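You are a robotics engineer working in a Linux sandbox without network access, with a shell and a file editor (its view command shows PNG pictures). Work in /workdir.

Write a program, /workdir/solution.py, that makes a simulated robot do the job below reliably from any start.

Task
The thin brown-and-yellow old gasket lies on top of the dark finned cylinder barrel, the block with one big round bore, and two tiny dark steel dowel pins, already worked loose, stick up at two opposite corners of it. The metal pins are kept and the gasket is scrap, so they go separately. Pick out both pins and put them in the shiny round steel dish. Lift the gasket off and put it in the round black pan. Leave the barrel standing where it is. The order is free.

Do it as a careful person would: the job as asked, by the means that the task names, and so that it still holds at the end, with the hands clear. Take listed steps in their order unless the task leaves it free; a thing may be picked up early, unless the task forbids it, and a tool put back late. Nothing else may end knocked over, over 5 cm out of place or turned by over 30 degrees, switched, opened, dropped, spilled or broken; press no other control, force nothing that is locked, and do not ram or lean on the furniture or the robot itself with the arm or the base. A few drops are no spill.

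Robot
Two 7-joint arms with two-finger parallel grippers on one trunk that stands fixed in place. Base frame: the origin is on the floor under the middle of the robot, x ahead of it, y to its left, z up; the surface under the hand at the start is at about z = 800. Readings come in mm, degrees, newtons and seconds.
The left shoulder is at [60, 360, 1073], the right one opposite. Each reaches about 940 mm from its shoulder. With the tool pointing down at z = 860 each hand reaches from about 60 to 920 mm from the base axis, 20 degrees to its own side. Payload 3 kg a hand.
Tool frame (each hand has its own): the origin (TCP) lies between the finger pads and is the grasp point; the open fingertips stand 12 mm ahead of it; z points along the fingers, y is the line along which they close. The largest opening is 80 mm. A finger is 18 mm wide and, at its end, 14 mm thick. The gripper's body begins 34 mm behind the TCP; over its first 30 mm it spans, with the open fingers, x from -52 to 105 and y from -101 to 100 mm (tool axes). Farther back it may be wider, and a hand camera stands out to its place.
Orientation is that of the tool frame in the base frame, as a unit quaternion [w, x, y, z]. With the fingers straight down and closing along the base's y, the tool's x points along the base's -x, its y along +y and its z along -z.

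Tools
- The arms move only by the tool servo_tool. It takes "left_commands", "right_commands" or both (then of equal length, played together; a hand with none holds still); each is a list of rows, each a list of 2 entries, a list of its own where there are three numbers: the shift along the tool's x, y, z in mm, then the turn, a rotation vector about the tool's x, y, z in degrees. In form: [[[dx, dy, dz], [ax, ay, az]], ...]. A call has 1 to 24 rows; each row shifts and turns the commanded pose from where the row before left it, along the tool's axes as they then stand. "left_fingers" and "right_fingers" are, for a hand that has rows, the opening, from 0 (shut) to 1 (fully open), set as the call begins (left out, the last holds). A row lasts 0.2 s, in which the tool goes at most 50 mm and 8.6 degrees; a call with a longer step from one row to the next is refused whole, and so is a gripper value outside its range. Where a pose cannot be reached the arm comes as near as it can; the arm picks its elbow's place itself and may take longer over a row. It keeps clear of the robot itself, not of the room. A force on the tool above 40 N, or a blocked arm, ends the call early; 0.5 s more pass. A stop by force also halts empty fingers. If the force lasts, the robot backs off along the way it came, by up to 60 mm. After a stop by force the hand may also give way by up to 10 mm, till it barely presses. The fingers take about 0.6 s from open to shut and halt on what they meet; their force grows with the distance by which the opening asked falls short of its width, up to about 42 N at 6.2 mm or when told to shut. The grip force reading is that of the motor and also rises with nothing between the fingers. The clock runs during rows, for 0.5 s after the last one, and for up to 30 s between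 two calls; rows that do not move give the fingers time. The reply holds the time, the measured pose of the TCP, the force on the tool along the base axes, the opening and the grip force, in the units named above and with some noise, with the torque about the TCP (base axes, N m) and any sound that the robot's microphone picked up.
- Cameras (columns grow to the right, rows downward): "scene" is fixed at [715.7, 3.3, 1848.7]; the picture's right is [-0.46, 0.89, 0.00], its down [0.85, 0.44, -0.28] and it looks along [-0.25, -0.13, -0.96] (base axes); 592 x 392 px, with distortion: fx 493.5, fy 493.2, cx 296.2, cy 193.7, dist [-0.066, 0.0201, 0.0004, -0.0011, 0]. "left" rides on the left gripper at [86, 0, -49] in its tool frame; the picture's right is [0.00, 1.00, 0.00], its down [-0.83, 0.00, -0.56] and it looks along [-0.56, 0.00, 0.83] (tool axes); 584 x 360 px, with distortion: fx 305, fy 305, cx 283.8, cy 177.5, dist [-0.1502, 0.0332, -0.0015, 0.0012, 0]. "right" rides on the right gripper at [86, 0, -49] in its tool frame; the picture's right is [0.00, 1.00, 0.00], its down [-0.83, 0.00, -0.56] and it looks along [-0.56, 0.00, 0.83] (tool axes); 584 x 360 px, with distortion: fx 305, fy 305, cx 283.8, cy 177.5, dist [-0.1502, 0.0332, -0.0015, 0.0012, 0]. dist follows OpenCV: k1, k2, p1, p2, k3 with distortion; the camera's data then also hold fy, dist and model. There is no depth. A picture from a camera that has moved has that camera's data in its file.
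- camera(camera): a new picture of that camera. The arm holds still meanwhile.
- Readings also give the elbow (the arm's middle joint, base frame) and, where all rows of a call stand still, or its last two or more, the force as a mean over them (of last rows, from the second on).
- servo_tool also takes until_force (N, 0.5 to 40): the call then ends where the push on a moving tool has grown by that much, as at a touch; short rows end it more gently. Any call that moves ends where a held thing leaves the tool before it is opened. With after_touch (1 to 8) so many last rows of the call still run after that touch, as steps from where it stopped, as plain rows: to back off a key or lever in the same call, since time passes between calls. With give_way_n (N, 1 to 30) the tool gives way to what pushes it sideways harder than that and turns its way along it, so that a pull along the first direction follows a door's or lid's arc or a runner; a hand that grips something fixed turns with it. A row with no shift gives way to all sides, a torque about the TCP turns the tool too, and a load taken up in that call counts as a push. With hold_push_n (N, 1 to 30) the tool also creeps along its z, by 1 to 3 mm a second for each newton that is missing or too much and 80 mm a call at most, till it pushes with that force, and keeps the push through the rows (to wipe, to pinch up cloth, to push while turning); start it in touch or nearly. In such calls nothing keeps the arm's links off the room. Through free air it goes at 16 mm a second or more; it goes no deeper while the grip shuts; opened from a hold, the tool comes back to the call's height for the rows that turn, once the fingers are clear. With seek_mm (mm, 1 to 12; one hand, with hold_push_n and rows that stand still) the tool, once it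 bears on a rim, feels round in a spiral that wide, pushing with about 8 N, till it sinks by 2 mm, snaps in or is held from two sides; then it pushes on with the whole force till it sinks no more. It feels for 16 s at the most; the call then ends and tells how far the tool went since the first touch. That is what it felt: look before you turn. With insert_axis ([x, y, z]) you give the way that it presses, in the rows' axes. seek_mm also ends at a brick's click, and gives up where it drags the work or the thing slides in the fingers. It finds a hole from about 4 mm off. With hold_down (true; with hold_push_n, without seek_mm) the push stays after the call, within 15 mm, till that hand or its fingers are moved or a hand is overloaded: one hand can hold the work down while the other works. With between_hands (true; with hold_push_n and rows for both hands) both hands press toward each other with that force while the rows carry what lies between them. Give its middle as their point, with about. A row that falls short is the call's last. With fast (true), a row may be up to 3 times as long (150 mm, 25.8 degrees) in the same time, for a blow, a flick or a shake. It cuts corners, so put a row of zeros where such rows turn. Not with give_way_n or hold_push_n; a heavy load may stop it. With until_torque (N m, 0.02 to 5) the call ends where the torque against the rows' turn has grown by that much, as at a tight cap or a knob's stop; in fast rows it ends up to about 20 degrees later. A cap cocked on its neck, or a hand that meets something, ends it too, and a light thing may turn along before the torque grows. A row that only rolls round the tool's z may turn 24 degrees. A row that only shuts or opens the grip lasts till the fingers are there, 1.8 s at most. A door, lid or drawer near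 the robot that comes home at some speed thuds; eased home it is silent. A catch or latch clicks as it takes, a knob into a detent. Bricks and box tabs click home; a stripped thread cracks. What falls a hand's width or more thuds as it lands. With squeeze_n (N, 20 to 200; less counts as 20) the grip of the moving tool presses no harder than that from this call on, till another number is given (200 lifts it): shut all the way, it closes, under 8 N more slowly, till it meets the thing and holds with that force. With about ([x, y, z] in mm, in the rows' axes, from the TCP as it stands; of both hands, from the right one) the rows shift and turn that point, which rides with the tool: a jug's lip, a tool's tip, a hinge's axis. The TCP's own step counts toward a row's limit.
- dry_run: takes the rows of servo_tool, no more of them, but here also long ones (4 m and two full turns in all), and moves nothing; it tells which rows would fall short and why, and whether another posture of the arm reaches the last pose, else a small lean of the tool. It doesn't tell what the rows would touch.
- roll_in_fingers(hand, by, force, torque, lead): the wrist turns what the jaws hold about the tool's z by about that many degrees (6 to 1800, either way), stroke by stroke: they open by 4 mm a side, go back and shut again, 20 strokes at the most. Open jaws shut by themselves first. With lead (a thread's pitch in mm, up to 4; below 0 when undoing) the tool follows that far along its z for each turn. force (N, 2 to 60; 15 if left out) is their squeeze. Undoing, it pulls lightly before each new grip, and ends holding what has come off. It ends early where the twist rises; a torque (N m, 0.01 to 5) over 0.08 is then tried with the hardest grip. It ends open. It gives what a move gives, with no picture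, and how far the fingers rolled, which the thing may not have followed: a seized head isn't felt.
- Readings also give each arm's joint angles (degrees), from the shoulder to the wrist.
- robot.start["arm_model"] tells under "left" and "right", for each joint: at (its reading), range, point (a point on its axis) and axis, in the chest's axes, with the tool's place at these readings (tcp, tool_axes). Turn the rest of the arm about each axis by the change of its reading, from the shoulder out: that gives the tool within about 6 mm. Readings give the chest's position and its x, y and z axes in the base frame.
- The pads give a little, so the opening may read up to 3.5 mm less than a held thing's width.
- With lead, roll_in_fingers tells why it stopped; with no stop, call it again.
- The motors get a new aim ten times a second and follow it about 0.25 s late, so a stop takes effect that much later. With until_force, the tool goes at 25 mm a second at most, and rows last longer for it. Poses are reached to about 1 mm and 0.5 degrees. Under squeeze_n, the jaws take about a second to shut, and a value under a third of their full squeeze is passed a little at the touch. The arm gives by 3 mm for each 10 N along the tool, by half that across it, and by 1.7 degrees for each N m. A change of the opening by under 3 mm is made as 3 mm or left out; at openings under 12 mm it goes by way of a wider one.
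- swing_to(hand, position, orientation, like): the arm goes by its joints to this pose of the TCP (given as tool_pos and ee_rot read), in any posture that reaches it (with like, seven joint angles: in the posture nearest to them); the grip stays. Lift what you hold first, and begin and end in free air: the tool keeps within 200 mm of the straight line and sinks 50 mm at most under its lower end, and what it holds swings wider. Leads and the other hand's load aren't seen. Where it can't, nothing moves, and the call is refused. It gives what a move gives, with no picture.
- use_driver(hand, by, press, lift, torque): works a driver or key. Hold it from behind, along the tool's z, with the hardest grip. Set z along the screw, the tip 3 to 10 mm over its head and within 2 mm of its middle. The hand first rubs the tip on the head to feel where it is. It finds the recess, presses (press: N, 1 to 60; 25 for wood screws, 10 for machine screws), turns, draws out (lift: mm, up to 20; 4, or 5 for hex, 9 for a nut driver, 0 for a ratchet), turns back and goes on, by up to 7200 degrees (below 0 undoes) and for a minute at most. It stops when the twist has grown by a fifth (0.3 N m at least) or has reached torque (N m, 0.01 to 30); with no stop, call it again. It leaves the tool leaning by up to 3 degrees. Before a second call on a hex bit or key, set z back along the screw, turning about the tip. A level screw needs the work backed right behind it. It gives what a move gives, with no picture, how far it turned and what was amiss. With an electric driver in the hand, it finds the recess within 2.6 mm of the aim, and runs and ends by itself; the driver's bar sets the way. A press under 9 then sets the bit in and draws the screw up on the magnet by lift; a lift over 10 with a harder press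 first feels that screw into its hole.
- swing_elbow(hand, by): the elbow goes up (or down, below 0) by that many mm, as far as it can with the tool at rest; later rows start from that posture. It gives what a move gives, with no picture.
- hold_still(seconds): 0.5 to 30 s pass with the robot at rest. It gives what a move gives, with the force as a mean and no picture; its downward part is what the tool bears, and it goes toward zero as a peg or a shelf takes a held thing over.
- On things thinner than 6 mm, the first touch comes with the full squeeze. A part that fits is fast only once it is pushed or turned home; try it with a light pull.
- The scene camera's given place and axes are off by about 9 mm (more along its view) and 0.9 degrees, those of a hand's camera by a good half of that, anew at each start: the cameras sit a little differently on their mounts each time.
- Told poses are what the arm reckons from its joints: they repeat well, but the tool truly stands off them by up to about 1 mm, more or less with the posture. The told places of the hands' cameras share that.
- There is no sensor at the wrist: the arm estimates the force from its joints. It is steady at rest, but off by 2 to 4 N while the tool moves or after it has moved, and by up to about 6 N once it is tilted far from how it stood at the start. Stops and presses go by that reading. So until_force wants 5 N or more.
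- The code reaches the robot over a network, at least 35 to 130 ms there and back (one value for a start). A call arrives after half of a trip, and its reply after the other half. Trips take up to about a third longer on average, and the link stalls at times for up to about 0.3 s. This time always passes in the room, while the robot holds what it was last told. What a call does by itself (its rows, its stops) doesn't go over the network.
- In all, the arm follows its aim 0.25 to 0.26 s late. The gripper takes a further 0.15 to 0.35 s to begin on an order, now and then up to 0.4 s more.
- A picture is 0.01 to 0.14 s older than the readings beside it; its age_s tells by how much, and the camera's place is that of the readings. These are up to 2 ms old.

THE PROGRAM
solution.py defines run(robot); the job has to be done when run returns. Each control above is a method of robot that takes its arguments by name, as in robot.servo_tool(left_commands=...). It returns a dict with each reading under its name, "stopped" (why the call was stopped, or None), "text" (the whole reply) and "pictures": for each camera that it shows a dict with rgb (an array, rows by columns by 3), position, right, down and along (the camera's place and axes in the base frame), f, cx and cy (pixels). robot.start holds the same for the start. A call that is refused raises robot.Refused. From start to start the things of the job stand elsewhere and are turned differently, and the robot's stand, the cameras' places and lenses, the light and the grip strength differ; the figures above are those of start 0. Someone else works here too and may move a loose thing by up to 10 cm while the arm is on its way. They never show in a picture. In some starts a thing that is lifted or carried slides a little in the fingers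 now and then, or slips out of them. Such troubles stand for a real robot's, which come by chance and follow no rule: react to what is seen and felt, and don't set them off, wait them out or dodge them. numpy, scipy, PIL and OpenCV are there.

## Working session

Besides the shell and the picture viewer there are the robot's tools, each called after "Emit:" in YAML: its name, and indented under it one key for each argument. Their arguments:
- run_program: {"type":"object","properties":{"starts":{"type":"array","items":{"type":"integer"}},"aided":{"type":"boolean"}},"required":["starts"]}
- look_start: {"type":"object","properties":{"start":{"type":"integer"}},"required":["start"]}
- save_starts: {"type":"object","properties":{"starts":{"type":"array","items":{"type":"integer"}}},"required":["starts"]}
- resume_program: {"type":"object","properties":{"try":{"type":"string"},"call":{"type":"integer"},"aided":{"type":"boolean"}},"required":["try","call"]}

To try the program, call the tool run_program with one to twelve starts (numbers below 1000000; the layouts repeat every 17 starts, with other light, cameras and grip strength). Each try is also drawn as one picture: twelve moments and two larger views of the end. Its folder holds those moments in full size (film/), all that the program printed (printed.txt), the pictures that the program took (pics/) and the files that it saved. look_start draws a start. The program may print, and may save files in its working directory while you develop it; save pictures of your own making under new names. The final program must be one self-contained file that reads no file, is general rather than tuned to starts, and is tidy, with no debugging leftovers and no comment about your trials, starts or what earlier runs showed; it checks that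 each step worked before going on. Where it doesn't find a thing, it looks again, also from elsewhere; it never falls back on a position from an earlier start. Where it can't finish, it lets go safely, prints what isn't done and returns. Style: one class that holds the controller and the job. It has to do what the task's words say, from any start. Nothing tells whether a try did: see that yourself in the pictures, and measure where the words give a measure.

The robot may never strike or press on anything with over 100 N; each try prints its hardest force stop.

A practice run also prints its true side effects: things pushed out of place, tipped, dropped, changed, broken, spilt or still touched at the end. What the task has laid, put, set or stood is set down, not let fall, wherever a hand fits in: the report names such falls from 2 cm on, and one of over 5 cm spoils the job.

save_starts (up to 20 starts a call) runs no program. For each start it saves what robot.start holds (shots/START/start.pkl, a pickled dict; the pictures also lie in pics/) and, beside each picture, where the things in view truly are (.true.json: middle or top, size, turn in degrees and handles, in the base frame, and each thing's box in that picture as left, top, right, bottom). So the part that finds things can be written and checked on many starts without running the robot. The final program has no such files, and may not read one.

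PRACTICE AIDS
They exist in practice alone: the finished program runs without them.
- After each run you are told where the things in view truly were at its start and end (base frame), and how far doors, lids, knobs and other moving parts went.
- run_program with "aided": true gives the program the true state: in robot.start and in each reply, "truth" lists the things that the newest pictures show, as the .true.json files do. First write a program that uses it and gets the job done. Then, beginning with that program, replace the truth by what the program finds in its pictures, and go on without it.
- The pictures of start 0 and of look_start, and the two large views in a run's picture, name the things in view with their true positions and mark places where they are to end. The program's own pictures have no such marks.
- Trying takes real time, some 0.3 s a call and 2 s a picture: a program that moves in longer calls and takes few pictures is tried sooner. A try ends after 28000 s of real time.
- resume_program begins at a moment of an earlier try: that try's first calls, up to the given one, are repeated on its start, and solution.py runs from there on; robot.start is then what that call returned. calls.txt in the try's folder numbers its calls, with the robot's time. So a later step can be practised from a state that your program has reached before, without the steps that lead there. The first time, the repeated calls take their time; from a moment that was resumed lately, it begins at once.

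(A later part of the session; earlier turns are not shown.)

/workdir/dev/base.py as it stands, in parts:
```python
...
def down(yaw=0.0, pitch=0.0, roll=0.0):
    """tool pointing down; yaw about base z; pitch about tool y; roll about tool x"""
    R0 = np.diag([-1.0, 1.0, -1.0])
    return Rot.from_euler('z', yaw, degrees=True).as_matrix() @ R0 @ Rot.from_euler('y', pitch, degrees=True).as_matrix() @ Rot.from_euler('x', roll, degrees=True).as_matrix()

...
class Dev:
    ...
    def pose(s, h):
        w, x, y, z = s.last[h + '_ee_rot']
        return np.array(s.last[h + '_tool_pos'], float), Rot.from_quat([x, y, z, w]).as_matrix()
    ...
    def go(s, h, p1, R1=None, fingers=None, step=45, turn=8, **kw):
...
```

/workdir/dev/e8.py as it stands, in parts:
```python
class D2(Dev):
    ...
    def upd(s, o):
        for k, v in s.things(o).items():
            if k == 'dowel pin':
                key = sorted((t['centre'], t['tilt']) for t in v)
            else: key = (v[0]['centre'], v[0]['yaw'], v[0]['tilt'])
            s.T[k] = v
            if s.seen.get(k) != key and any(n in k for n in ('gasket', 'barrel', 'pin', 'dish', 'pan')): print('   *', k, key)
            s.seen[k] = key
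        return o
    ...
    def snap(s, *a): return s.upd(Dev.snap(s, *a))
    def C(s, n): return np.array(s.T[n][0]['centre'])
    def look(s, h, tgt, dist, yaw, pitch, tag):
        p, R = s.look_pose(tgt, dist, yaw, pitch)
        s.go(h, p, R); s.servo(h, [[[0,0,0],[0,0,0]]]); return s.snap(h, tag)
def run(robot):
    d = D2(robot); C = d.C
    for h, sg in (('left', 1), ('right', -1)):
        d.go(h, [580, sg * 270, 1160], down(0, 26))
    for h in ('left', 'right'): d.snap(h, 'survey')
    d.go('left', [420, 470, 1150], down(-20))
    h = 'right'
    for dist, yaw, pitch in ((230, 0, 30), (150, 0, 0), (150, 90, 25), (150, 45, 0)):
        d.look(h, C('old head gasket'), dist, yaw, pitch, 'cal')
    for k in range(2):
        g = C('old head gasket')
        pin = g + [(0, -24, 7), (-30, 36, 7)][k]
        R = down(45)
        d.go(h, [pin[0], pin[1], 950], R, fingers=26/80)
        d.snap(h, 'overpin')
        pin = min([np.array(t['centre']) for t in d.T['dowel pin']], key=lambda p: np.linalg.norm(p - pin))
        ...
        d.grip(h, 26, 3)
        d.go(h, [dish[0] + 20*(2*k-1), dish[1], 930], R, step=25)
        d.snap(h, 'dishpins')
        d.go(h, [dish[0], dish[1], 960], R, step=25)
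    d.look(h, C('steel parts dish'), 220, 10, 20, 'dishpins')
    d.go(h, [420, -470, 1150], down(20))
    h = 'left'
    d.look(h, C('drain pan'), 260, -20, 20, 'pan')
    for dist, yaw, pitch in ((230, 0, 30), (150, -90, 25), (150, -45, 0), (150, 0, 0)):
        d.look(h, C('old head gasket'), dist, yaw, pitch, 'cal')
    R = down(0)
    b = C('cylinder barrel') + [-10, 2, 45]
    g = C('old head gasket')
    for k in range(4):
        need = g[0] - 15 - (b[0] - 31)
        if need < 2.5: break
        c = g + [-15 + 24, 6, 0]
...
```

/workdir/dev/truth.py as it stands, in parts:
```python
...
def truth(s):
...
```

```bash
cd /workdir; cat runs/010_start1/printed.txt | cut -c1-260 | head -120; cat dev/geo.py dev/mont.py dev/t2.py dev/truth.py
```

```text
   * dowel pin [([565.0, -20.0, 896.0], 0), ([595.0, -80.0, 896.0], 0)]
   * steel parts dish ([496.0, -413.0, 821.0], -150.0, 0)
   * old head gasket ([595.0, -56.0, 889.0], -90.0, 0)
   * drain pan ([466.0, 173.0, 826.0], 120.0, 0)
   * cylinder barrel ([590.0, -52.0, 844.0], -90.0, 0)
go left [ 580.  270. 1160.] err [ 0.1 -0.3  0. ] rot 0.38 F [-1.0, 1.3, -1.0] w 79.9 0.1 None t 1.4 []
go right [ 580. -270. 1160.] err [-0.6 -0.2  0.8] rot 0.36 F [1.1, 0.6, -0.8] w 79.9 0.1 None t 2.8 []
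   * large spanner ([650.0, 625.0, 804.0], 144.0, 0)
go left [ 420.  470. 1150.] err [ 0.1 -0.6 -0.5] rot 0.04 F [-1.8, 0.2, 0.9] w 79.9 0.1 None t 5.0 []
go right [ 628.1  -56.  1032.9] err [-1.7  0.1 -0.8] rot 0.29 F [1.0, 0.3, 0.6] w 79.9 0.1 None t 6.8 []
go right [596.7 -56.  964. ] err [ 0.  -0.3  0.6] rot 0.49 F [1.5, 2.4, -1.4] w 79.9 0.0 None t 9.2 []
go right [595.  -22.8 956.3] err [-0.6  0.7 -0.6] rot 0.40 F [-1.1, 0.6, -1.0] w 79.9 0.1 None t 13.2 []
go right [596.2 -54.8 964. ] err [ 0.7 -0.8  0.4] rot 0.33 F [0.0, 0.6, -0.6] w 79.9 0.1 None t 16.2 []
go right [595. -80. 950.] err [0.4 0.6 0.2] rot 0.41 F [1.5, 0.2, -0.1] w 26.4 0.1 None t 18.6 []
go right [595. -80. 914.] err [-0.4 -0.1  0.4] rot 0.12 F [0.1, 1.1, 0.6] w 26.4 0.1 None t 19.6 []
go right [595. -80. 904.] err [-0.1 -0.3 -0.8] rot 0.12 F [-0.4, 0.4, -0.3] w 26.4 0.0 None t 20.8 []
grip right 0 -> 7.4 19.0 F [-0.1, 0.3, -0.4] [595.0, -80.5, 902.7] None
   * dowel pin [([565.0, -20.0, 896.0], 0), ([595.0, -80.0, 919.0], 0)]
go right [595. -80. 925.] err [-0.1  0.3  0.3] rot 0.12 F [1.2, 1.3, -1.3] w 7.4 18.7 None t 24.7 []
   * dowel pin [([532.0, -301.0, 804.0], 89), ([565.0, -20.0, 896.0], 0)]
go right [ 496. -413.  930.] err [ 39.9 135.   -1.5] rot 14.01 F [-0.5, 0.8, -0.7] w 0.0 0.0 stopped in row 9 (right hand): the held thing left the tool; the commanded pose is now the measured one t 26.8 []
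   * dowel pin [([532.0, -302.0, 804.0], 90), ([565.0, -20.0, 896.0], 0)]
go right [ 476. -413.  925.] err [-0.6  0.2 -0.3] rot 0.29 F [1.9, 2.0, -0.6] w 0.0 0.0 None t 28.8 []
go right [ 476. -413.  835.] err [-0.5 -0.8  0.1] rot 0.13 F [-0.3, -0.4, -0.3] w 0.0 0.0 None t 30.4 []
go right [ 476. -413.  820.] err [-0.1  0.2  5.7] rot 0.13 F [0.6, 0.2, -0.8] w 0.0 0.0 stopped in row 7 (right hand): the force on the tool changed by as much as was asked; the commanded pose now lies on the row's line, as far along as the tool got t 32.5 []
   * steel parts dish ([496.0, -414.0, 821.0], -150.0, 0)
grip right 26 -> 14.9 0.1 F [-0.3, 0.8, -0.4] [476.3, -413.1, 825.7] stopped in row 1 (right hand): the force on the tool passed its limit at 40 N (the readings are from after the stop); the commanded pose is now the measured one
go right [ 476. -413.  930.] err [-1.2  0.3  0.4] rot 0.21 F [-0.4, -0.3, -1.6] w 4.1 0.1 None t 35.4 []
go right [ 496. -413.  960.] err [ 0.2 -0.4  0. ] rot 0.13 F [-0.5, 0.9, -2.3] w 4.1 0.1 None t 36.5 []
go right [565. -20. 950.] err [-1.8  0.1  1. ] rot 0.21 F [-0.6, 1.6, -0.3] w 25.9 0.1 None t 39.0 []
go right [565. -20. 914.] err [-0.7  0.7  0.2] rot 0.37 F [1.6, -0.3, -0.9] w 25.9 0.1 None t 40.1 []
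go right [565. -20. 904.] err [0.8 0.2 0.4] rot 0.27 F [-0.4, 0.1, -1.7] w 25.9 0.1 None t 41.3 []
grip right 0 -> 7.4 19.1 F [-0.4, 0.2, -1.8] [565.8, -19.8, 904.1] None
   * dowel pin [([532.0, -302.0, 804.0], 90), ([564.0, -21.0, 918.0], 1)]
go right [565. -20. 925.] err [-0.9 -0.1  0.4] rot 0.42 F [-0.4, 2.6, -1.1] w 7.4 19.6 None t 45.0 []
   * dowel pin [([497.0, -414.0, 921.0], 0), ([532.0, -302.0, 804.0], 90)]
go right [ 496. -414.  930.] err [ 1.4  0.6 -1.1] rot 0.27 F [-1.2, 1.8, -1.4] w 7.4 18.9 None t 49.5 []
   * dowel pin [([517.0, -415.0, 821.0], 2), ([532.0, -302.0, 804.0], 90)]
go right [ 516. -414.  925.] err [ 0.5  0.3 -0.3] rot 0.42 F [-1.9, 1.3, -1.7] w 0.0 0.0 stopped in row 1 (right hand): the held thing left the tool; the commanded pose is now the measured one t 50.6 []
   * dowel pin [([517.0, -415.0, 821.0], 0), ([532.0, -302.0, 804.0], 90)]
go right [ 516. -414.  835.] err [-0.2  0.3  4.7] rot 0.15 F [1.0, 0.1, 0.6] w 0.0 0.4 stopped in row 4 (right hand): the force on the tool passed its limit at 40 N (the readings are from after the stop); the commanded pose is now the measured one t 52.3 []
   * dowel pin [([517.0, -414.0, 821.0], 0), ([532.0, -302.0, 804.0], 90)]
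go right [ 516. -414.  820.] err [-0.4  0.5 19.7] rot 0.10 F [0.6, 0.6, -1.0] w 0.0 0.0 stopped in row 3 (right hand): the force on the tool changed by as much as was asked; the commanded pose now lies on the row's line, as far along as the tool got t 53.5 []
grip right 26 -> 25.9 0.1 F [0.7, 0.7, -0.8] [514.9, -414.4, 839.4] None
go right [ 516. -414.  930.] err [0.  0.2 0.8] rot 0.15 F [0.5, 2.8, 0.0] w 25.9 0.1 None t 57.5 []
go right [ 496. -414.  960.] err [ 0.1 -0.3 -0.4] rot 0.10 F [1.6, 0.2, -0.5] w 25.9 0.0 None t 58.6 []
go right [ 505.9 -412.3  958.8] err [0.4 0.7 0.7] rot 0.13 F [0.4, 0.7, -1.6] w 25.9 0.1 None t 59.9 []
go right [ 420. -470. 1150.] err [ 0.2 -0.2 -0.1] rot 0.24 F [-0.6, 1.8, -2.0] w 25.9 0.1 None t 62.5 []
go left [ 466.2  172.9 1002.6] err [-1.2 -0.5  0.4] rot 0.33 F [-0.4, 2.8, -0.1] w 79.9 0.1 None t 64.8 []
go left [ 628.1  -56.  1032.9] err [-7.6  9.2 -1.3] rot 0.88 F [-0.3, 2.8, -1.0] w 79.9 0.0 None t 68.2 []
go left [595.  -89.2 956.3] err [24.4 43.3 73.3] rot 87.92 F [-0.3, 2.5, -1.0] w 79.9 0.1 None t 70.0 []
go left [596.2 -57.2 964. ] err [-0.5 -0.1  0.9] rot 0.31 F [-1.8, -0.1, 0.6] w 79.9 0.1 None t 73.2 []
go left [596.7 -56.  964. ] err [ 0.7 -0.2 -0.3] rot 0.34 F [0.2, 0.2, -0.6] w 79.9 0.0 None t 76.0 []
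go left [604. -50. 907.] err [0.1 0.8 0.4] rot 0.20 F [-1.4, 0.1, 0.0] w 40.1 0.0 None t 78.0 []
go left [604. -50. 897.] err [0.  0.  4.4] rot 0.20 F [-1.3, -1.4, -1.0] w 40.1 0.1 stopped in row 7 (left hand): the force on the tool changed by as much as was asked; the commanded pose now lies on the row's line, as far along as the tool got t 80.0 []
   * old head gasket ([573.0, -57.0, 889.0], -90.0, 0)
drag 31.0 [574.3, -50.4, 901.6] [3.0, 1.4, 9.7] None
go left [574.3 -50.4 956.6] err [-1.9  1.2 -7.3] rot 0.41 F [0.2, -0.8, -1.5] w 40.1 0.0 None t 87.0 []
go left [582. -51. 907.] err [ 0.1 -0.4 -0.1] rot 0.43 F [0.6, 0.4, -0.8] w 40.1 0.0 None t 88.0 []
go left [582. -51. 897.] err [-0.2 -0.3  4.5] rot 0.43 F [0.8, 0.3, 0.6] w 40.1 0.0 stopped in row 7 (left hand): the force on the tool changed by as much as was asked; the commanded pose now lies on the row's line, as far along as the tool got t 90.1 []
   * old head gasket ([567.0, -57.0, 889.0], -89.0, 0)
drag 9.0 [575.6, -51.1, 901.4] [3.8, 0.2, 9.1] None
go left [575.6 -51.1 956.4] err [-3.  -0.1 -5.4] rot 0.32 F [-1.2, 0.4, -1.7] w 40.1 0.1 None t 94.3 []
go left [576. -51. 907.] err [ 1.1  0.2 -0.8] rot 0.36 F [-0.6, -0.8, -1.1] w 40.1 0.1 None t 95.4 []
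   * old head gasket ([567.0, -57.0, 889.0], -90.0, 0)
go left [576. -51. 897.] err [-0.2 -0.1  4.8] rot 0.34 F [-1.3, 1.1, 1.0] w 40.1 0.1 stopped in row 7 (left hand): the force on the tool changed by as much as was asked; the commanded pose now lies on the row's line, as far along as the tool got t 97.5 []
   * old head gasket ([566.0, -57.0, 889.0], -90.0, 0)
drag 3.0 [574.7, -51.3, 901.7] [2.6, 0.6, 9.4] None
go left [574.7 -51.3 956.7] err [-1.1  0.  -4.9] rot 0.32 F [-0.8, -0.7, -1.2] w 40.1 0.1 None t 100.9 []
go left [475.5  -6.  988.5] err [-0.7  0.6  0.5] rot 0.74 F [-0.4, -0.5, -1.5] w 40.1 0.1 None t 104.2 []
go left [492.  -26.  943.1] err [ 0.8 -0.1  0. ] rot 0.68 F [0.5, -3.4, -1.8] w 30.0 0.1 None t 106.6 []
go left [497.  -26.  893.1] err [-0.4  0.3 -0.8] rot 0.44 F [-0.4, -3.3, -2.2] w 30.0 0.0 None t 108.0 []
go left [522.  -26.  893.1] err [-0.2  0.2  0.8] rot 0.35 F [0.4, -3.2, -3.0] w 30.0 0.1 None t 110.0 []
   * old head gasket ([569.0, -58.0, 891.0], -91.0, 3)
grip left 0 -> 7.4 19.0 F [0.4, -3.0, 1.2] [522.8, -26.0, 895.7] None
   * old head gasket ([564.0, -57.0, 937.0], -91.0, 30)
go left [522.  -26.  963.1] err [ 0.5  0.7 -1.6] rot 0.40 F [1.4, -4.0, -1.1] w 1.0 23.2 None t 115.6 []
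   * old head gasket ([564.0, -57.0, 938.0], -90.0, 30)
   * old head gasket ([550.0, -58.0, 962.0], -91.0, 55)
go left [ 522.5  -25.3 1001.5] err [ 0.  -0.4 -0.5] rot 0.66 F [-0.8, -4.0, -0.7] w 1.0 23.0 None t 117.0 []
   * old head gasket ([485.0, 167.0, 961.0], -90.0, 54)
go left [ 457.6  199.  1000. ] err [-0.3 -0.2 -0.1] rot 0.20 F [0.3, -0.7, -1.4] w 1.0 22.8 None t 120.0 []
   * old head gasket ([486.0, 167.0, 859.0], -90.0, 54)
go left [457.6 199.  897.7] err [ 0.  -0.4 -0.6] rot 0.29 F [0.2, -3.3, -1.1] w 1.0 22.7 None t 122.0 []
   * old head gasket ([485.0, 168.0, 846.0], -90.0, 54)
go left [457.6 199.  883.7] err [-0.4  0.8  0.7] rot 0.38 F [-0.1, -2.8, -0.8] w 1.0 23.0 None t 124.0 []
   * old head gasket ([476.0, 168.0, 837.0], -97.0, 42)
grip left 40 -> 40.1 0.1 F [0.2, -2.7, -1.2] [457.1, 199.8, 884.5] None
   * old head gasket ([471.0, 170.0, 828.0], -96.0, 28)
grip left 80 -> 79.9 0.1 F [0.0, -2.7, -1.3] [457.1, 199.8, 884.5] None
   * old head gasket ([466.0, 169.0, 805.0], -93.0, 0)
go left [448.8 199.  894.8] err [ 0.7  0.2 -0.5] rot 0.38 F [-0.5, -2.9, -1.9] w 79.9 0.0 None t 128.7 []
go left [ 448.8  199.  1014.8] err [-0.5 -0.8  0.3] rot 0.38 F [0.7, -2.2, -1.4] w 79.9 0.1 None t 131.1 []
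go left [471.  164.3 963.8] err [-0.8  0.3  0.7] rot 0.32 F [-1.4, 1.4, -0.3] w 79.9 0.1 None t 133.2 []
import sys; sys.path.insert(0,'/workdir/dev')
import numpy as np, cv2
from scipy.spatial.transform import Rotation as Rot
from scipy.optimize import least_squares
def camRp(pic):
    R=np.array([pic['right'],pic['down'],pic['along']],float).T
    u,_,vt=np.linalg.svd(R); return u@vt,np.array(pic['position'],float)
def corr(pic,m):
    R,p=camRp(pic)
    return R@Rot.from_rotvec(m[3:6]).as_matrix(), p+R@m[:3]
def proj(pic,X,m=np.zeros(6)):
    R,p=corr(pic,m)
    q=(X-p)@R
    x,y=q[...,0]/q[...,2],q[...,1]/q[...,2]
    k1,k2,p1,p2,k3=pic['dist']
    r2=x*x+y*y; g=1+k1*r2+k2*r2*r2+k3*r2**3
    return np.stack([pic['f']*(x*g+2*p1*x*y+p2*(r2+2*x*x))+pic['cx'],pic['fy']*(y*g+p1*(r2+2*y*y)+2*p2*x*y)+pic['cy']],-1)
def ortho(pic,c,z,half,res,m=np.zeros(6)):
    a=np.arange(-half,half+1e-6,res)
    Y,X=np.meshgrid(c[1]+a,c[0]+a)   # rows = x, cols = y
    uv=proj(pic,np.stack([X,Y,np.full_like(X,z)],-1),m).astype(np.float32)
    return cv2.remap(pic['rgb'],uv[...,0],uv[...,1],cv2.INTER_CUBIC)
import sys,pickle,glob,cv2,numpy as np
def load(run):
    return [pickle.load(open(f,'rb')) for f in sorted(glob.glob(f'{run}/snap_*.pkl'))]
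def mont(ims,cols,out,scale=1):
    h=max(i.shape[0] for i in ims); w=max(i.shape[1] for i in ims)
    rows=(len(ims)+cols-1)//cols
    M=np.zeros((rows*h,cols*w,3),np.uint8)
    for k,i in enumerate(ims):
        if i.ndim==2: i=np.dstack([i]*3)
        M[k//cols*h:k//cols*h+i.shape[0],k%cols*w:k%cols*w+i.shape[1]]=i
    if scale!=1: M=cv2.resize(M,None,fx=scale,fy=scale,interpolation=cv2.INTER_CUBIC if scale>1 else cv2.INTER_AREA)
    cv2.imwrite(out,M[...,::-1])
if __name__=='__main__':
    S=load(sys.argv[1])
    idx=list(map(int,sys.argv[4].split(','))) if len(sys.argv)>4 else range(len(S))
    mont([S[i]['pic']['rgb'] for i in idx],int(sys.argv[2]),'/workdir/dev/v.png',float(sys.argv[3]))
from geo import *
from mont import *
S=load('/workdir/runs/002_start0')
P=[s['pic'] for s in S[:8]]
c=(545,-6); half=65; res=.25
m=np.zeros(6); z=889.
def yel(im):
    f=im.astype(np.float32); return np.clip((f[...,0]+f[...,1])/2-f[...,2]-10,0,80)+0.15*f.mean(2)
for it in range(3):
    O=[yel(ortho(p,c,z,half,res,m)) for p in P]
    ref=O[2]
    pts=[(505,-32),(503,12),(555,22),(575,28),(592,-6),(583,-40),(562,-10),(530,-36),(535,28),(503,-8),(585,20),(558,-48)]
    obs=[]
    for k,(x,y) in enumerate(pts):
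        r=int((x-c[0]+half)/res); q=int((y-c[1]+half)/res); w=32; sr=24
        T=ref[r-w:r+w+1,q-w:q+w+1]
        for i,o in enumerate(O):
            cc=cv2.matchTemplate(o[r-w-sr:r+w+sr+1,q-w-sr:q+w+sr+1],T,cv2.TM_CCOEFF_NORMED)
            a,b=np.unravel_index(cc.argmax(),cc.shape)
            if cc.max()<.6 or min(a,b)==0 or max(a,b)==2*sr: continue
            da=(cc[a-1,b]-cc[a+1,b])/2/(cc[a-1,b]+cc[a+1,b]-2*cc[a,b]); db=(cc[a,b-1]-cc[a,b+1])/2/(cc[a,b-1]+cc[a,b+1]-2*cc[a,b])
            X=np.array([x+(a+da-sr)*res,y+(b+db-sr)*res,z])
            obs.append((k,i,proj(P[i],X,m)))
    def f(v):
        return np.concatenate([proj(P[i],np.array([v[7+2*k],v[8+2*k],v[6]]),v[:6])-uv for k,i,uv in obs])
    r=least_squares(f,np.r_[m,z,np.ravel(pts)],loss='soft_l1',f_scale=.3)
    m=r.x[:6]; z=r.x[6]; print(len(obs),m[:3].round(2),np.degrees(m[3:]).round(2),z,np.median(np.abs(r.fun)),np.abs(r.fun).max())
np.save('m0.npy',np.r_[m,z])
O=[ortho(p,c,z,60,.08,m) for p in P]
F=np.median(np.array([O[i] for i in (2,3,4,5,1)]),0).astype(np.uint8)
np.save('fused.npy',F)
F=F.copy()
for v in range(-60,61,10):
    k=int(round((v+60)/.08))
    cv2.line(F,(k,0),(k,1500),(0,120,255),1); cv2.line(F,(0,k),(1500,k),(0,120,255),1)
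    cv2.putText(F,str(v),(k+2,14),0,.5,(255,0,0),1); cv2.putText(F,str(v),(2,k-2),0,.5,(255,0,0),1)
cv2.imwrite('v.png',F[...,::-1])
import json,glob,pickle,sys
import numpy as np
def truth(s):
    out={}
    pins=[]
    for c in ['scene','left','right']:
        d=json.load(open(f'/workdir/shots/{s}/pics/000_{c}.true.json'))
        for t in d['things']:
            if t['name']=='dowel pin':
                if t['centre'] not in [p['centre'] for p in pins]: pins.append(t)
            else: out.setdefault(t['name'],t)
    out['pins']=pins
    return out
if __name__=='__main__':
    for s in map(int,sys.argv[1:]):
        T=truth(s)
        d=pickle.load(open(f'/workdir/shots/{s}/start.pkl','rb'))
        print('---',s,d['left_tool_pos'],d['right_tool_pos'],d['pictures']['scene']['position'],d['pictures']['scene']['f'],d['pictures']['left']['f'],d['pictures']['right']['f'],d['pictures']['left']['rgb'].shape, d['chest position'])
        for k,t in T.items():
            for u in (t if k=='pins' else [t]):
                print('  ',u['name'],u['centre'],u['size'],u['yaw'],u['tilt'],u['foot_top_z'])
```

```bash
cd /workdir; ls runs/010_start1 runs/010_start1/film | head -80; cat runs/010_start1/calls.txt | cut -c1-200 | head -40; ls runs/010_start1/*.txt runs/010_start1/*.json 2>/dev/null; python3 dev/truth.py 0 1 15
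```

```text
runs/010_start1:
calls.txt
film
film.png
pics
printed.txt
snap_000.pkl
snap_001.pkl
snap_002.pkl
snap_003.pkl
snap_004.pkl
snap_005.pkl
snap_006.pkl
snap_007.pkl
snap_008.pkl
snap_009.pkl
snap_010.pkl
snap_011.pkl
snap_012.pkl
snap_013.pkl
snap_014.pkl
snap_015.pkl
snap_016.pkl
snap_017.pkl
snap_018.pkl
snap_019.pkl
snap_020.pkl
snap_021.pkl
snap_022.pkl
snap_023.pkl
snap_024.pkl
snap_025.pkl
snap_026.pkl
snap_027.pkl
solution.py

runs/010_start1/film:
00_0s.png
01_13s.png
02_25s.png
03_36s.png
04_50s.png
05_62s.png
06_68s.png
07_80s.png
08_93s.png
09_107s.png
10_122s.png
11_134s.png
1 1.4 s servo_tool
2 2.8 s servo_tool
3 3.0 s camera
4 3.1 s camera
5 5.0 s servo_tool
6 6.8 s servo_tool
7 7.6 s servo_tool
8 7.8 s camera
9 9.2 s servo_tool
10 10.0 s servo_tool
11 10.1 s camera
12 13.2 s servo_tool
13 14.0 s servo_tool
14 14.1 s camera
15 16.2 s servo_tool
16 17.0 s servo_tool
17 17.1 s camera
18 18.6 s servo_tool
19 18.7 s camera
20 19.6 s servo_tool
21 20.8 s servo_tool
22 23.0 s servo_tool
23 24.7 s servo_tool
24 26.8 s servo_tool
25 27.0 s camera
26 28.8 s servo_tool
27 30.4 s servo_tool
28 32.5 s servo_tool
29 33.7 s servo_tool
30 35.4 s servo_tool
31 35.5 s camera
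32 36.5 s servo_tool
33 39.0 s servo_tool
34 39.1 s camera
35 40.1 s servo_tool
36 41.3 s servo_tool
37 43.3 s servo_tool
38 45.0 s servo_tool
39 49.5 s servo_tool
40 49.6 s camera
runs/010_start1/calls.txt
runs/010_start1/printed.txt
--- 0 [491.2, 199.6, 1137.1] [525.0, -225.4, 1071.0] [ 715.7    3.3 1848.7] 493.5 305.0 305.0 (360, 584, 3) [-0.0, 0.1, 1073.0]
   steel parts dish [684.0, -271.0, 821.0] [150.0, 146.0, 42.0] -70.0 0 [800.0, 842.0]
   old head gasket [545.0, -6.0, 889.0] [92.0, 102.0, 1.0] -90.0 0 [888.0, 889.0]
   drain pan [493.0, 160.0, 826.0] [152.0, 148.0, 53.0] 96.0 0 [800.0, 853.0]
   cylinder barrel [540.0, -2.0, 844.0] [108.0, 111.0, 88.0] -90.0 0 [800.0, 888.0]
   petrol bottle [782.0, 79.0, 843.0] [86.0, 86.0, 263.0] 149.0 90 [797.0, 889.0]
   dowel pin [545.0, -30.0, 896.0] [8.0, 8.0, 14.0] -90.0 0 [889.0, 903.0]
   dowel pin [515.0, 30.0, 896.0] [8.0, 8.0, 14.0] -90.0 0 [889.0, 903.0]
--- 1 [655.9, 215.9, 1101.3] [533.9, -315.8, 1143.5] [1203.  -547.3 1166.7] 484.1 305.0 305.0 (360, 584, 3) [0.1, -0.0, 1073.0]
   steel parts dish [496.0, -413.0, 821.0] [150.0, 146.0, 42.0] -150.0 0 [800.0, 842.0]
   old head gasket [595.0, -56.0, 889.0] [92.0, 102.0, 1.0] -90.0 0 [888.0, 889.0]
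   drain pan [466.0, 173.0, 826.0] [152.0, 148.0, 53.0] 120.0 0 [800.0, 853.0]
   air filter box [734.0, 438.0, 843.0] [208.0, 177.0, 86.0] -90.0 0 [800.0, 886.0]
   bottle cap [897.0, 138.0, 843.0] [34.0, 34.0, 16.0] 149.0 90 [825.0, 861.0]
   petrol bottle [832.0, 29.0, 843.0] [86.0, 86.0, 263.0] 149.0 90 [797.0, 889.0]
   cylinder barrel [590.0, -52.0, 844.0] [108.0, 111.0, 88.0] -90.0 0 [800.0, 888.0]
   pliers [920.0, 320.0, 808.0] [188.0, 40.0, 16.0] 38.0 1 [798.0, 817.0]
   dowel pin [595.0, -80.0, 896.0] [8.0, 8.0, 14.0] -90.0 0 [889.0, 903.0]
   dowel pin [565.0, -20.0, 896.0] [8.0, 8.0, 14.0] -90.0 0 [889.0, 903.0]
--- 15 [498.0, 204.1, 1173.4] [609.8, -193.7, 1111.9] [ 922.8  260.5 1574.7] 456.9 305.0 305.0 (360, 584, 3) [-0.0, -0.0, 1073.2]
   steel parts dish [456.0, -62.0, 821.0] [150.0, 146.0, 42.0] -85.0 0 [800.0, 842.0]
   old head gasket [645.0, -6.0, 889.0] [92.0, 102.0, 1.0] -90.0 0 [888.0, 889.0]
   drain pan [511.0, 239.0, 826.0] [152.0, 148.0, 53.0] 69.0 0 [800.0, 853.0]
   cylinder barrel [640.0, -2.0, 844.0] [108.0, 111.0, 88.0] -90.0 0 [800.0, 888.0]
   dowel pin [645.0, -30.0, 896.0] [8.0, 8.0, 14.0] -90.0 0 [889.0, 903.0]
   dowel pin [615.0, 30.0, 896.0] [8.0, 8.0, 14.0] -90.0 0 [889.0, 903.0]
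```

```bash
cd /workdir; for f in 3 4 5 6 7; do echo "== e$f"; cut -c1-170 dev/e$f.py | head -32; done
```

```text
== e3
def run(robot):
    d = Dev(robot)
    h = 'left'
    b = np.array([530., 0, 889])
    p, R = d.look_pose(b+[-20,0,10], 330, 90, -35)
    d.go('right', [500, -330, 1060], down(70))
    d.go('right', p, R)
    R = down(0)
    d.go(h, b + [20, 0, 80], R, fingers=40/80)
    d.go(h, b + [20, 0, 20], R)
    o = d.go(h, b + [20, 0, 8], R, step=1.5, until_force=5)
    print(o['text'])
    d.snap(h); show(d.snap('right'))
    o = d.servo(h, [[[3,0,0],[0,0,0]]]*11, hold_push_n=4)
    print(o['text'])
    d.snap(h); show(d.snap('right'))
    p, R = d.pose(h)
    d.go(h, p + [0,0,90], R, step=15)
    show(d.snap(h)); d.snap('right')
    d.go(h, [430, 60, 1000], down(-90))
    p, R = d.pose(h)
    for psi in (20, 0, -20, -45):
        for th in (20, 30, 45):
            for x in (410, 460, 610):
                rows = d.rows(p, R, np.array([x, 26., 890]), side(psi, th), 1000, 30)
                o = robot.dry_run(left_commands=rows)
                print(psi, th, x, o['text'])
== e4
def run(robot):
    d = Dev(robot)
    h = 'left'
    b = np.array([530., 0, 889])
    R = down(0)
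    d.go(h, b + [3, 0, 80], R, fingers=40/80)
    d.go(h, b + [3, 0, 18], R)
    o = d.go(h, b + [3, 0, 8], R, step=1.5, until_force=5)
    o = d.servo(h, [[[0,0,0],[0,0,0]]]*4+[[[2,0,0],[0,0,0]]]*9, hold_push_n=7)
    print(o['left_tool_pos'], o['left_contact_force'], o['stopped'])
    p, R = d.pose(h)
    d.go(h, p + [0,0,90], R, step=15)
    o = d.snap(h); show(o)
    g = np.array(d.things(o)['old head gasket'][0]['centre'])
    edge = g + [-50, 32.5, -0.5]
    d.go(h, [400, 60, 1000], down(-90))
    th = 35
    R = side(0, th)
    z = R[:, 2]
    tcp = edge + np.array([6, 0, -2])
    d.go(h, tcp + [-40, 0, 50], R, fingers=24/80)
    d.go(h, tcp + [-30, 0, 0], R, step=15)
    d.snap(h); d.snap('right')
    d.go(h, tcp, R, step=3, until_force=6)
    d.snap(h); show(d.snap('right'))
    d.grip(h, 0, 6, squeeze_n=20)
    d.snap(h); show(d.snap('right'))
    for dz in (10, 25, 45, 80):
        d.go(h, tcp + [0, 0, dz], R, step=4)
        show(d.snap(h)); d.snap('right')
== e5
def run(robot):
    d = Dev(robot)
    T = d.things()
    def upd(o):
        for k, v in d.things(o).items(): T[k] = v
        return o
    def C(n): return np.array(T[n][0]['centre'])
    def rep(tag):
        o = upd(robot.camera(camera='scene'))
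        print(tag); show(o, ('gasket', 'barrel', 'pin', 'dish', 'pan'))
    rep('start')
    h = 'right'
    d.go('left', [480, 380, 1100], down(-30))
    for k in range(2):
        g = C('old head gasket')
        pin = g + [(0, -24, 7), (-30, 36, 7)][k]
        R = down(40)
        d.go(h, [pin[0], pin[1], 990], R, fingers=26/80)
        o = upd(robot.camera(camera=h)); show(o, ('gasket', 'barrel', 'pin'))
        pin = min([np.array(t['centre']) for t in T['dowel pin']], key=lambda p: np.linalg.norm(p - pin))
        d.go(h, [pin[0], pin[1], 914], R)
        d.go(h, [pin[0], pin[1], 904], R, step=5)
        d.grip(h, 0, 4, squeeze_n=20)
        d.go(h, [pin[0], pin[1], 925], R, step=5)
        dish = C('steel parts dish')
        R = down(10)
        d.go(h, [dish[0], dish[1], 930], R, step=25)
        o = upd(robot.camera(camera=h)); show(o, ('dish', 'pin'))
        dish = C('steel parts dish')
        d.go(h, [dish[0] + 20*(2*k-1), dish[1], 925], R, step=25)
        d.go(h, [dish[0] + 20*(2*k-1), dish[1], 835], R, step=25)
        o = d.go(h, [dish[0] + 20*(2*k-1), dish[1], 820], R, step=2, until_force=5)
== e6
def run(robot):
    d = Dev(robot)
    h = 'left'
    b = np.array([530., 0, 889])
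    R = down(-90)   # fingers close along x; finger is 18 wide along y
    d.go(h, [430, 27, 960], R, fingers=0)
    def G():
        o = robot.camera(camera='scene'); show(o, ('gasket',)); 
    G()
    for v, xs in ((27, (464, 467, 470, 473, 476)), (0, (470, 473, 476, 479))):
        d.go(h, [440, v, 930], R)
        d.go(h, [440, v, 898], R, step=8)
        for x in xs:
            o = d.go(h, [x - 14, v, 898], R, step=2, until_force=6)
            print('face at', o['left_tool_pos'][0] + 14); show(o, ('gasket',)); G()
        d.go(h, [440, v, 898], R, step=8)
    # barrel outline below the gasket
    for v in (50, -52):
      for z in (884, 876, 868):
        d.go(h, [440, v, z + 12.7], R, step=8)
        o = d.go(h, [490, v, z + 12.7], R, step=2, until_force=5)
        print('BARREL v', v, 'z', z, 'face', o['left_tool_pos'][0] + 14); show(o)
        d.go(h, [440, v, z + 12.7], R, step=8)
    G()
== e7
TH, PSI, DEP, UP = 30, 0, 16, 2.0
def run(robot):
    d = Dev(robot)
    h = 'left'
    edge = np.array([465., 25, 888.5])
    p, R = d.look_pose(edge+[10,0,0], 330, 90, -50)
    d.go('right', [480, -330, 1000], down(80), fingers=1)
    d.go('right', p, R)
    d.go(h, edge + [-40, 20, 100], down(-90))
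    R = side(PSI, TH)
    f = np.array([np.cos(np.radians(PSI)), np.sin(np.radians(PSI)), 0])
    w0 = DEP * np.sin(np.radians(TH)) + 1
    tip = edge + DEP * f + [0, 0, 0.5 + UP]
    tcp = tip - 12.5 * R[:, 2] - w0 / 2 * R[:, 1]
    d.go(h, tcp - 30 * f + [0, 0, 50], R, fingers=30/80)
    d.go(h, tcp - 25 * f, R, step=15)
    show(d.go(h, tcp, R, step=4, until_force=6))
    d.snap('right')
    for w in (20, 13):
        show(d.grip(h, w, 3, squeeze_n=20), ('gasket',)); d.snap('right')
    show(d.grip(h, 0, 3, squeeze_n=20)); d.snap('right')
    for dz in (15, 35, 80):
        show(d.go(h, tcp + [0, 0, dz], R, step=4), ('gasket',))
    d.snap('right')
    pan = np.array([493., 160])
    phi = 54
    R = side(0, phi)
    far = np.array([pan[0] + 48, pan[1], 807.])
    tcp = far - 98 * R[:, 2] + 26 * R[:, 0]
    d.go(h, d.pose(h)[0] + [0, 0, 40], R, step=20)
    d.go(h, [tcp[0], tcp[1], 1000], R, step=20)
    show(d.go(h, tcp + [0, 0, 15], R, step=20), ('gasket', 'pan'))
```

```bash
cd /workdir; python3 - <<'E'
import sys; sys.path.insert(0,'dev')
from truth import truth
import numpy as np
for s in range(17):
    T=truth(s)
    print(s,'; '.join(f"{k.split()[-1]} {int(t['centre'][0])},{int(t['centre'][1])} h{int(t['foot_top_z'][1])}" + (f" {int(t['size'][0])}x{int(t['size'][1])}@{t.get('yaw')}" if k.split()[-1] not in('dish','pan','barrel','gasket') else '') for k,t in T.items() if k!='pins' and 'gasket' not in k and 'foot_top_z' in t))
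E
```

```text
0 dish 684,-271 h842; pan 493,160 h853; barrel 540,-2 h888; bottle 782,79 h889 86x86@149.0
1 dish 496,-413 h842; pan 466,173 h853; box 734,438 h886 208x177@-90.0; cap 897,138 h861 34x34@149.0; bottle 832,29 h889 86x86@149.0; barrel 590,-52 h888; pliers 920,320 h817 188x40@38.0
2 dish 764,-143 h842; pan 480,287 h853; barrel 540,98 h888
3 dish 517,-349 h842; pan 595,124 h853; barrel 690,-52 h888; box 834,438 h886 208x177@-90.0
4 dish 602,-268 h842; pan 444,283 h853; barrel 490,48 h888; bottle 732,129 h889 86x86@149.0; cap 797,238 h861 34x34@149.0; box 634,538 h886 208x177@-90.0; pliers 820,420 h817 188x40@38.0
5 dish 702,-373 h842; pan 464,414 h853; box 684,438 h886 208x177@-90.0; cap 847,138 h861 34x34@149.0; pliers 870,320 h817 188x40@38.0; bottle 782,29 h889 86x86@149.0; plate 634,545 h824 56x56@-90.0; barrel 540,-52 h888; hub 712,541 h820 72x70@-90.0; hammer 796,505 h826 215x66@-96.0
6 dish 867,-371 h842; pan 489,176 h853; barrel 690,-2 h888; bottle 932,79 h889 86x86@149.0
7 dish 534,-230 h842; pan 471,220 h853; barrel 640,-52 h888; box 784,438 h886 208x177@-90.0
8 dish 671,-324 h842; pan 502,372 h853; barrel 590,-2 h888; box 734,488 h886 208x177@-90.0
9 dish 797,-366 h842; pan 545,305 h853; barrel 640,-52 h888
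10 dish 747,-310 h842; pan 494,119 h853; barrel 640,-102 h888; box 784,388 h886 208x177@-90.0
11 dish 753,-289 h842; pan 519,220 h853; barrel 690,-2 h888
12 dish 392,-216 h842; pan 490,198 h853; barrel 540,-2 h888; box 684,488 h886 208x177@-90.0
13 dish 492,-384 h842; pan 395,318 h853; barrel 540,48 h888; bottle 782,129 h889 86x86@149.0; cap 847,238 h861 34x34@149.0
14 dish 614,-366 h842; pan 435,287 h853; barrel 640,-2 h888
15 dish 456,-62 h842; pan 511,239 h853; barrel 640,-2 h888
16 dish 453,-293 h842; pan 524,442 h853; barrel 640,48 h888; bottle 882,129 h889 86x86@149.0
```

```bash
cd /workdir; python3 - <<'E'
s=open('dev/e8.py').read()
s=s.replace("key = (v[0]['centre'], v[0]['yaw'], v[0]['tilt'])","key = (v[0].get('centre'), v[0].get('yaw'), v[0].get('tilt'))")
old=s[s.index("        dish = C('steel parts dish')\n        R = down(10)"):s.index("        o = d.go(h, [dish[0] + 20*(2*k-1), dish[1], 820]")]
new='''        dish = C('steel parts dish')
        R = down(10)
        def lost():
            if d.last[h + '_grip_width'] > 4: return False
            print('LOST PIN')
            p = d.pose(h)[0]
            d.go(h, [p[0], p[1], 960], R, fingers=1)
            d.look(h, [p[0], p[1], 800], 260, 10, 25, 'lost')
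            for q in d.T['dowel pin']:
                if q['centre'][2] < 880: 
                    d.look(h, q['centre'], 230, 10, 25, 'lost'); d.look(h, q['centre'], 200, 60, 10, 'lost')
            return True
        if lost(): continue
        d.go(h, [dish[0], dish[1], 930], R, step=25)
        if lost(): continue
        d.snap(h, 'dishheld')
        dish = C('steel parts dish')
        d.go(h, [dish[0] + 20*(2*k-1), dish[1], 925], R, step=25)
        if lost(): continue
        d.go(h, [dish[0] + 20*(2*k-1), dish[1], 835], R, step=25)
        if lost(): continue
'''
s=s.replace(old,new)
s=s.replace("((230, 0, 30), (150, 0, 0), (150, 90, 25), (150, 45, 0))","((230, 30, 15), (150, 0, 0), (150, 90, 25), (150, 45, 0))")
s=s.replace("((230, 0, 30), (150, -90, 25), (150, -45, 0), (150, 0, 0))","((230, -30, 15), (150, -70, 25), (150, -45, 0), (150, 0, 0))")
open('dev/e9.py','w').write(s)
E
cat dev/base.py dev/e9.py > solution.py
```

```text
(no output)
```

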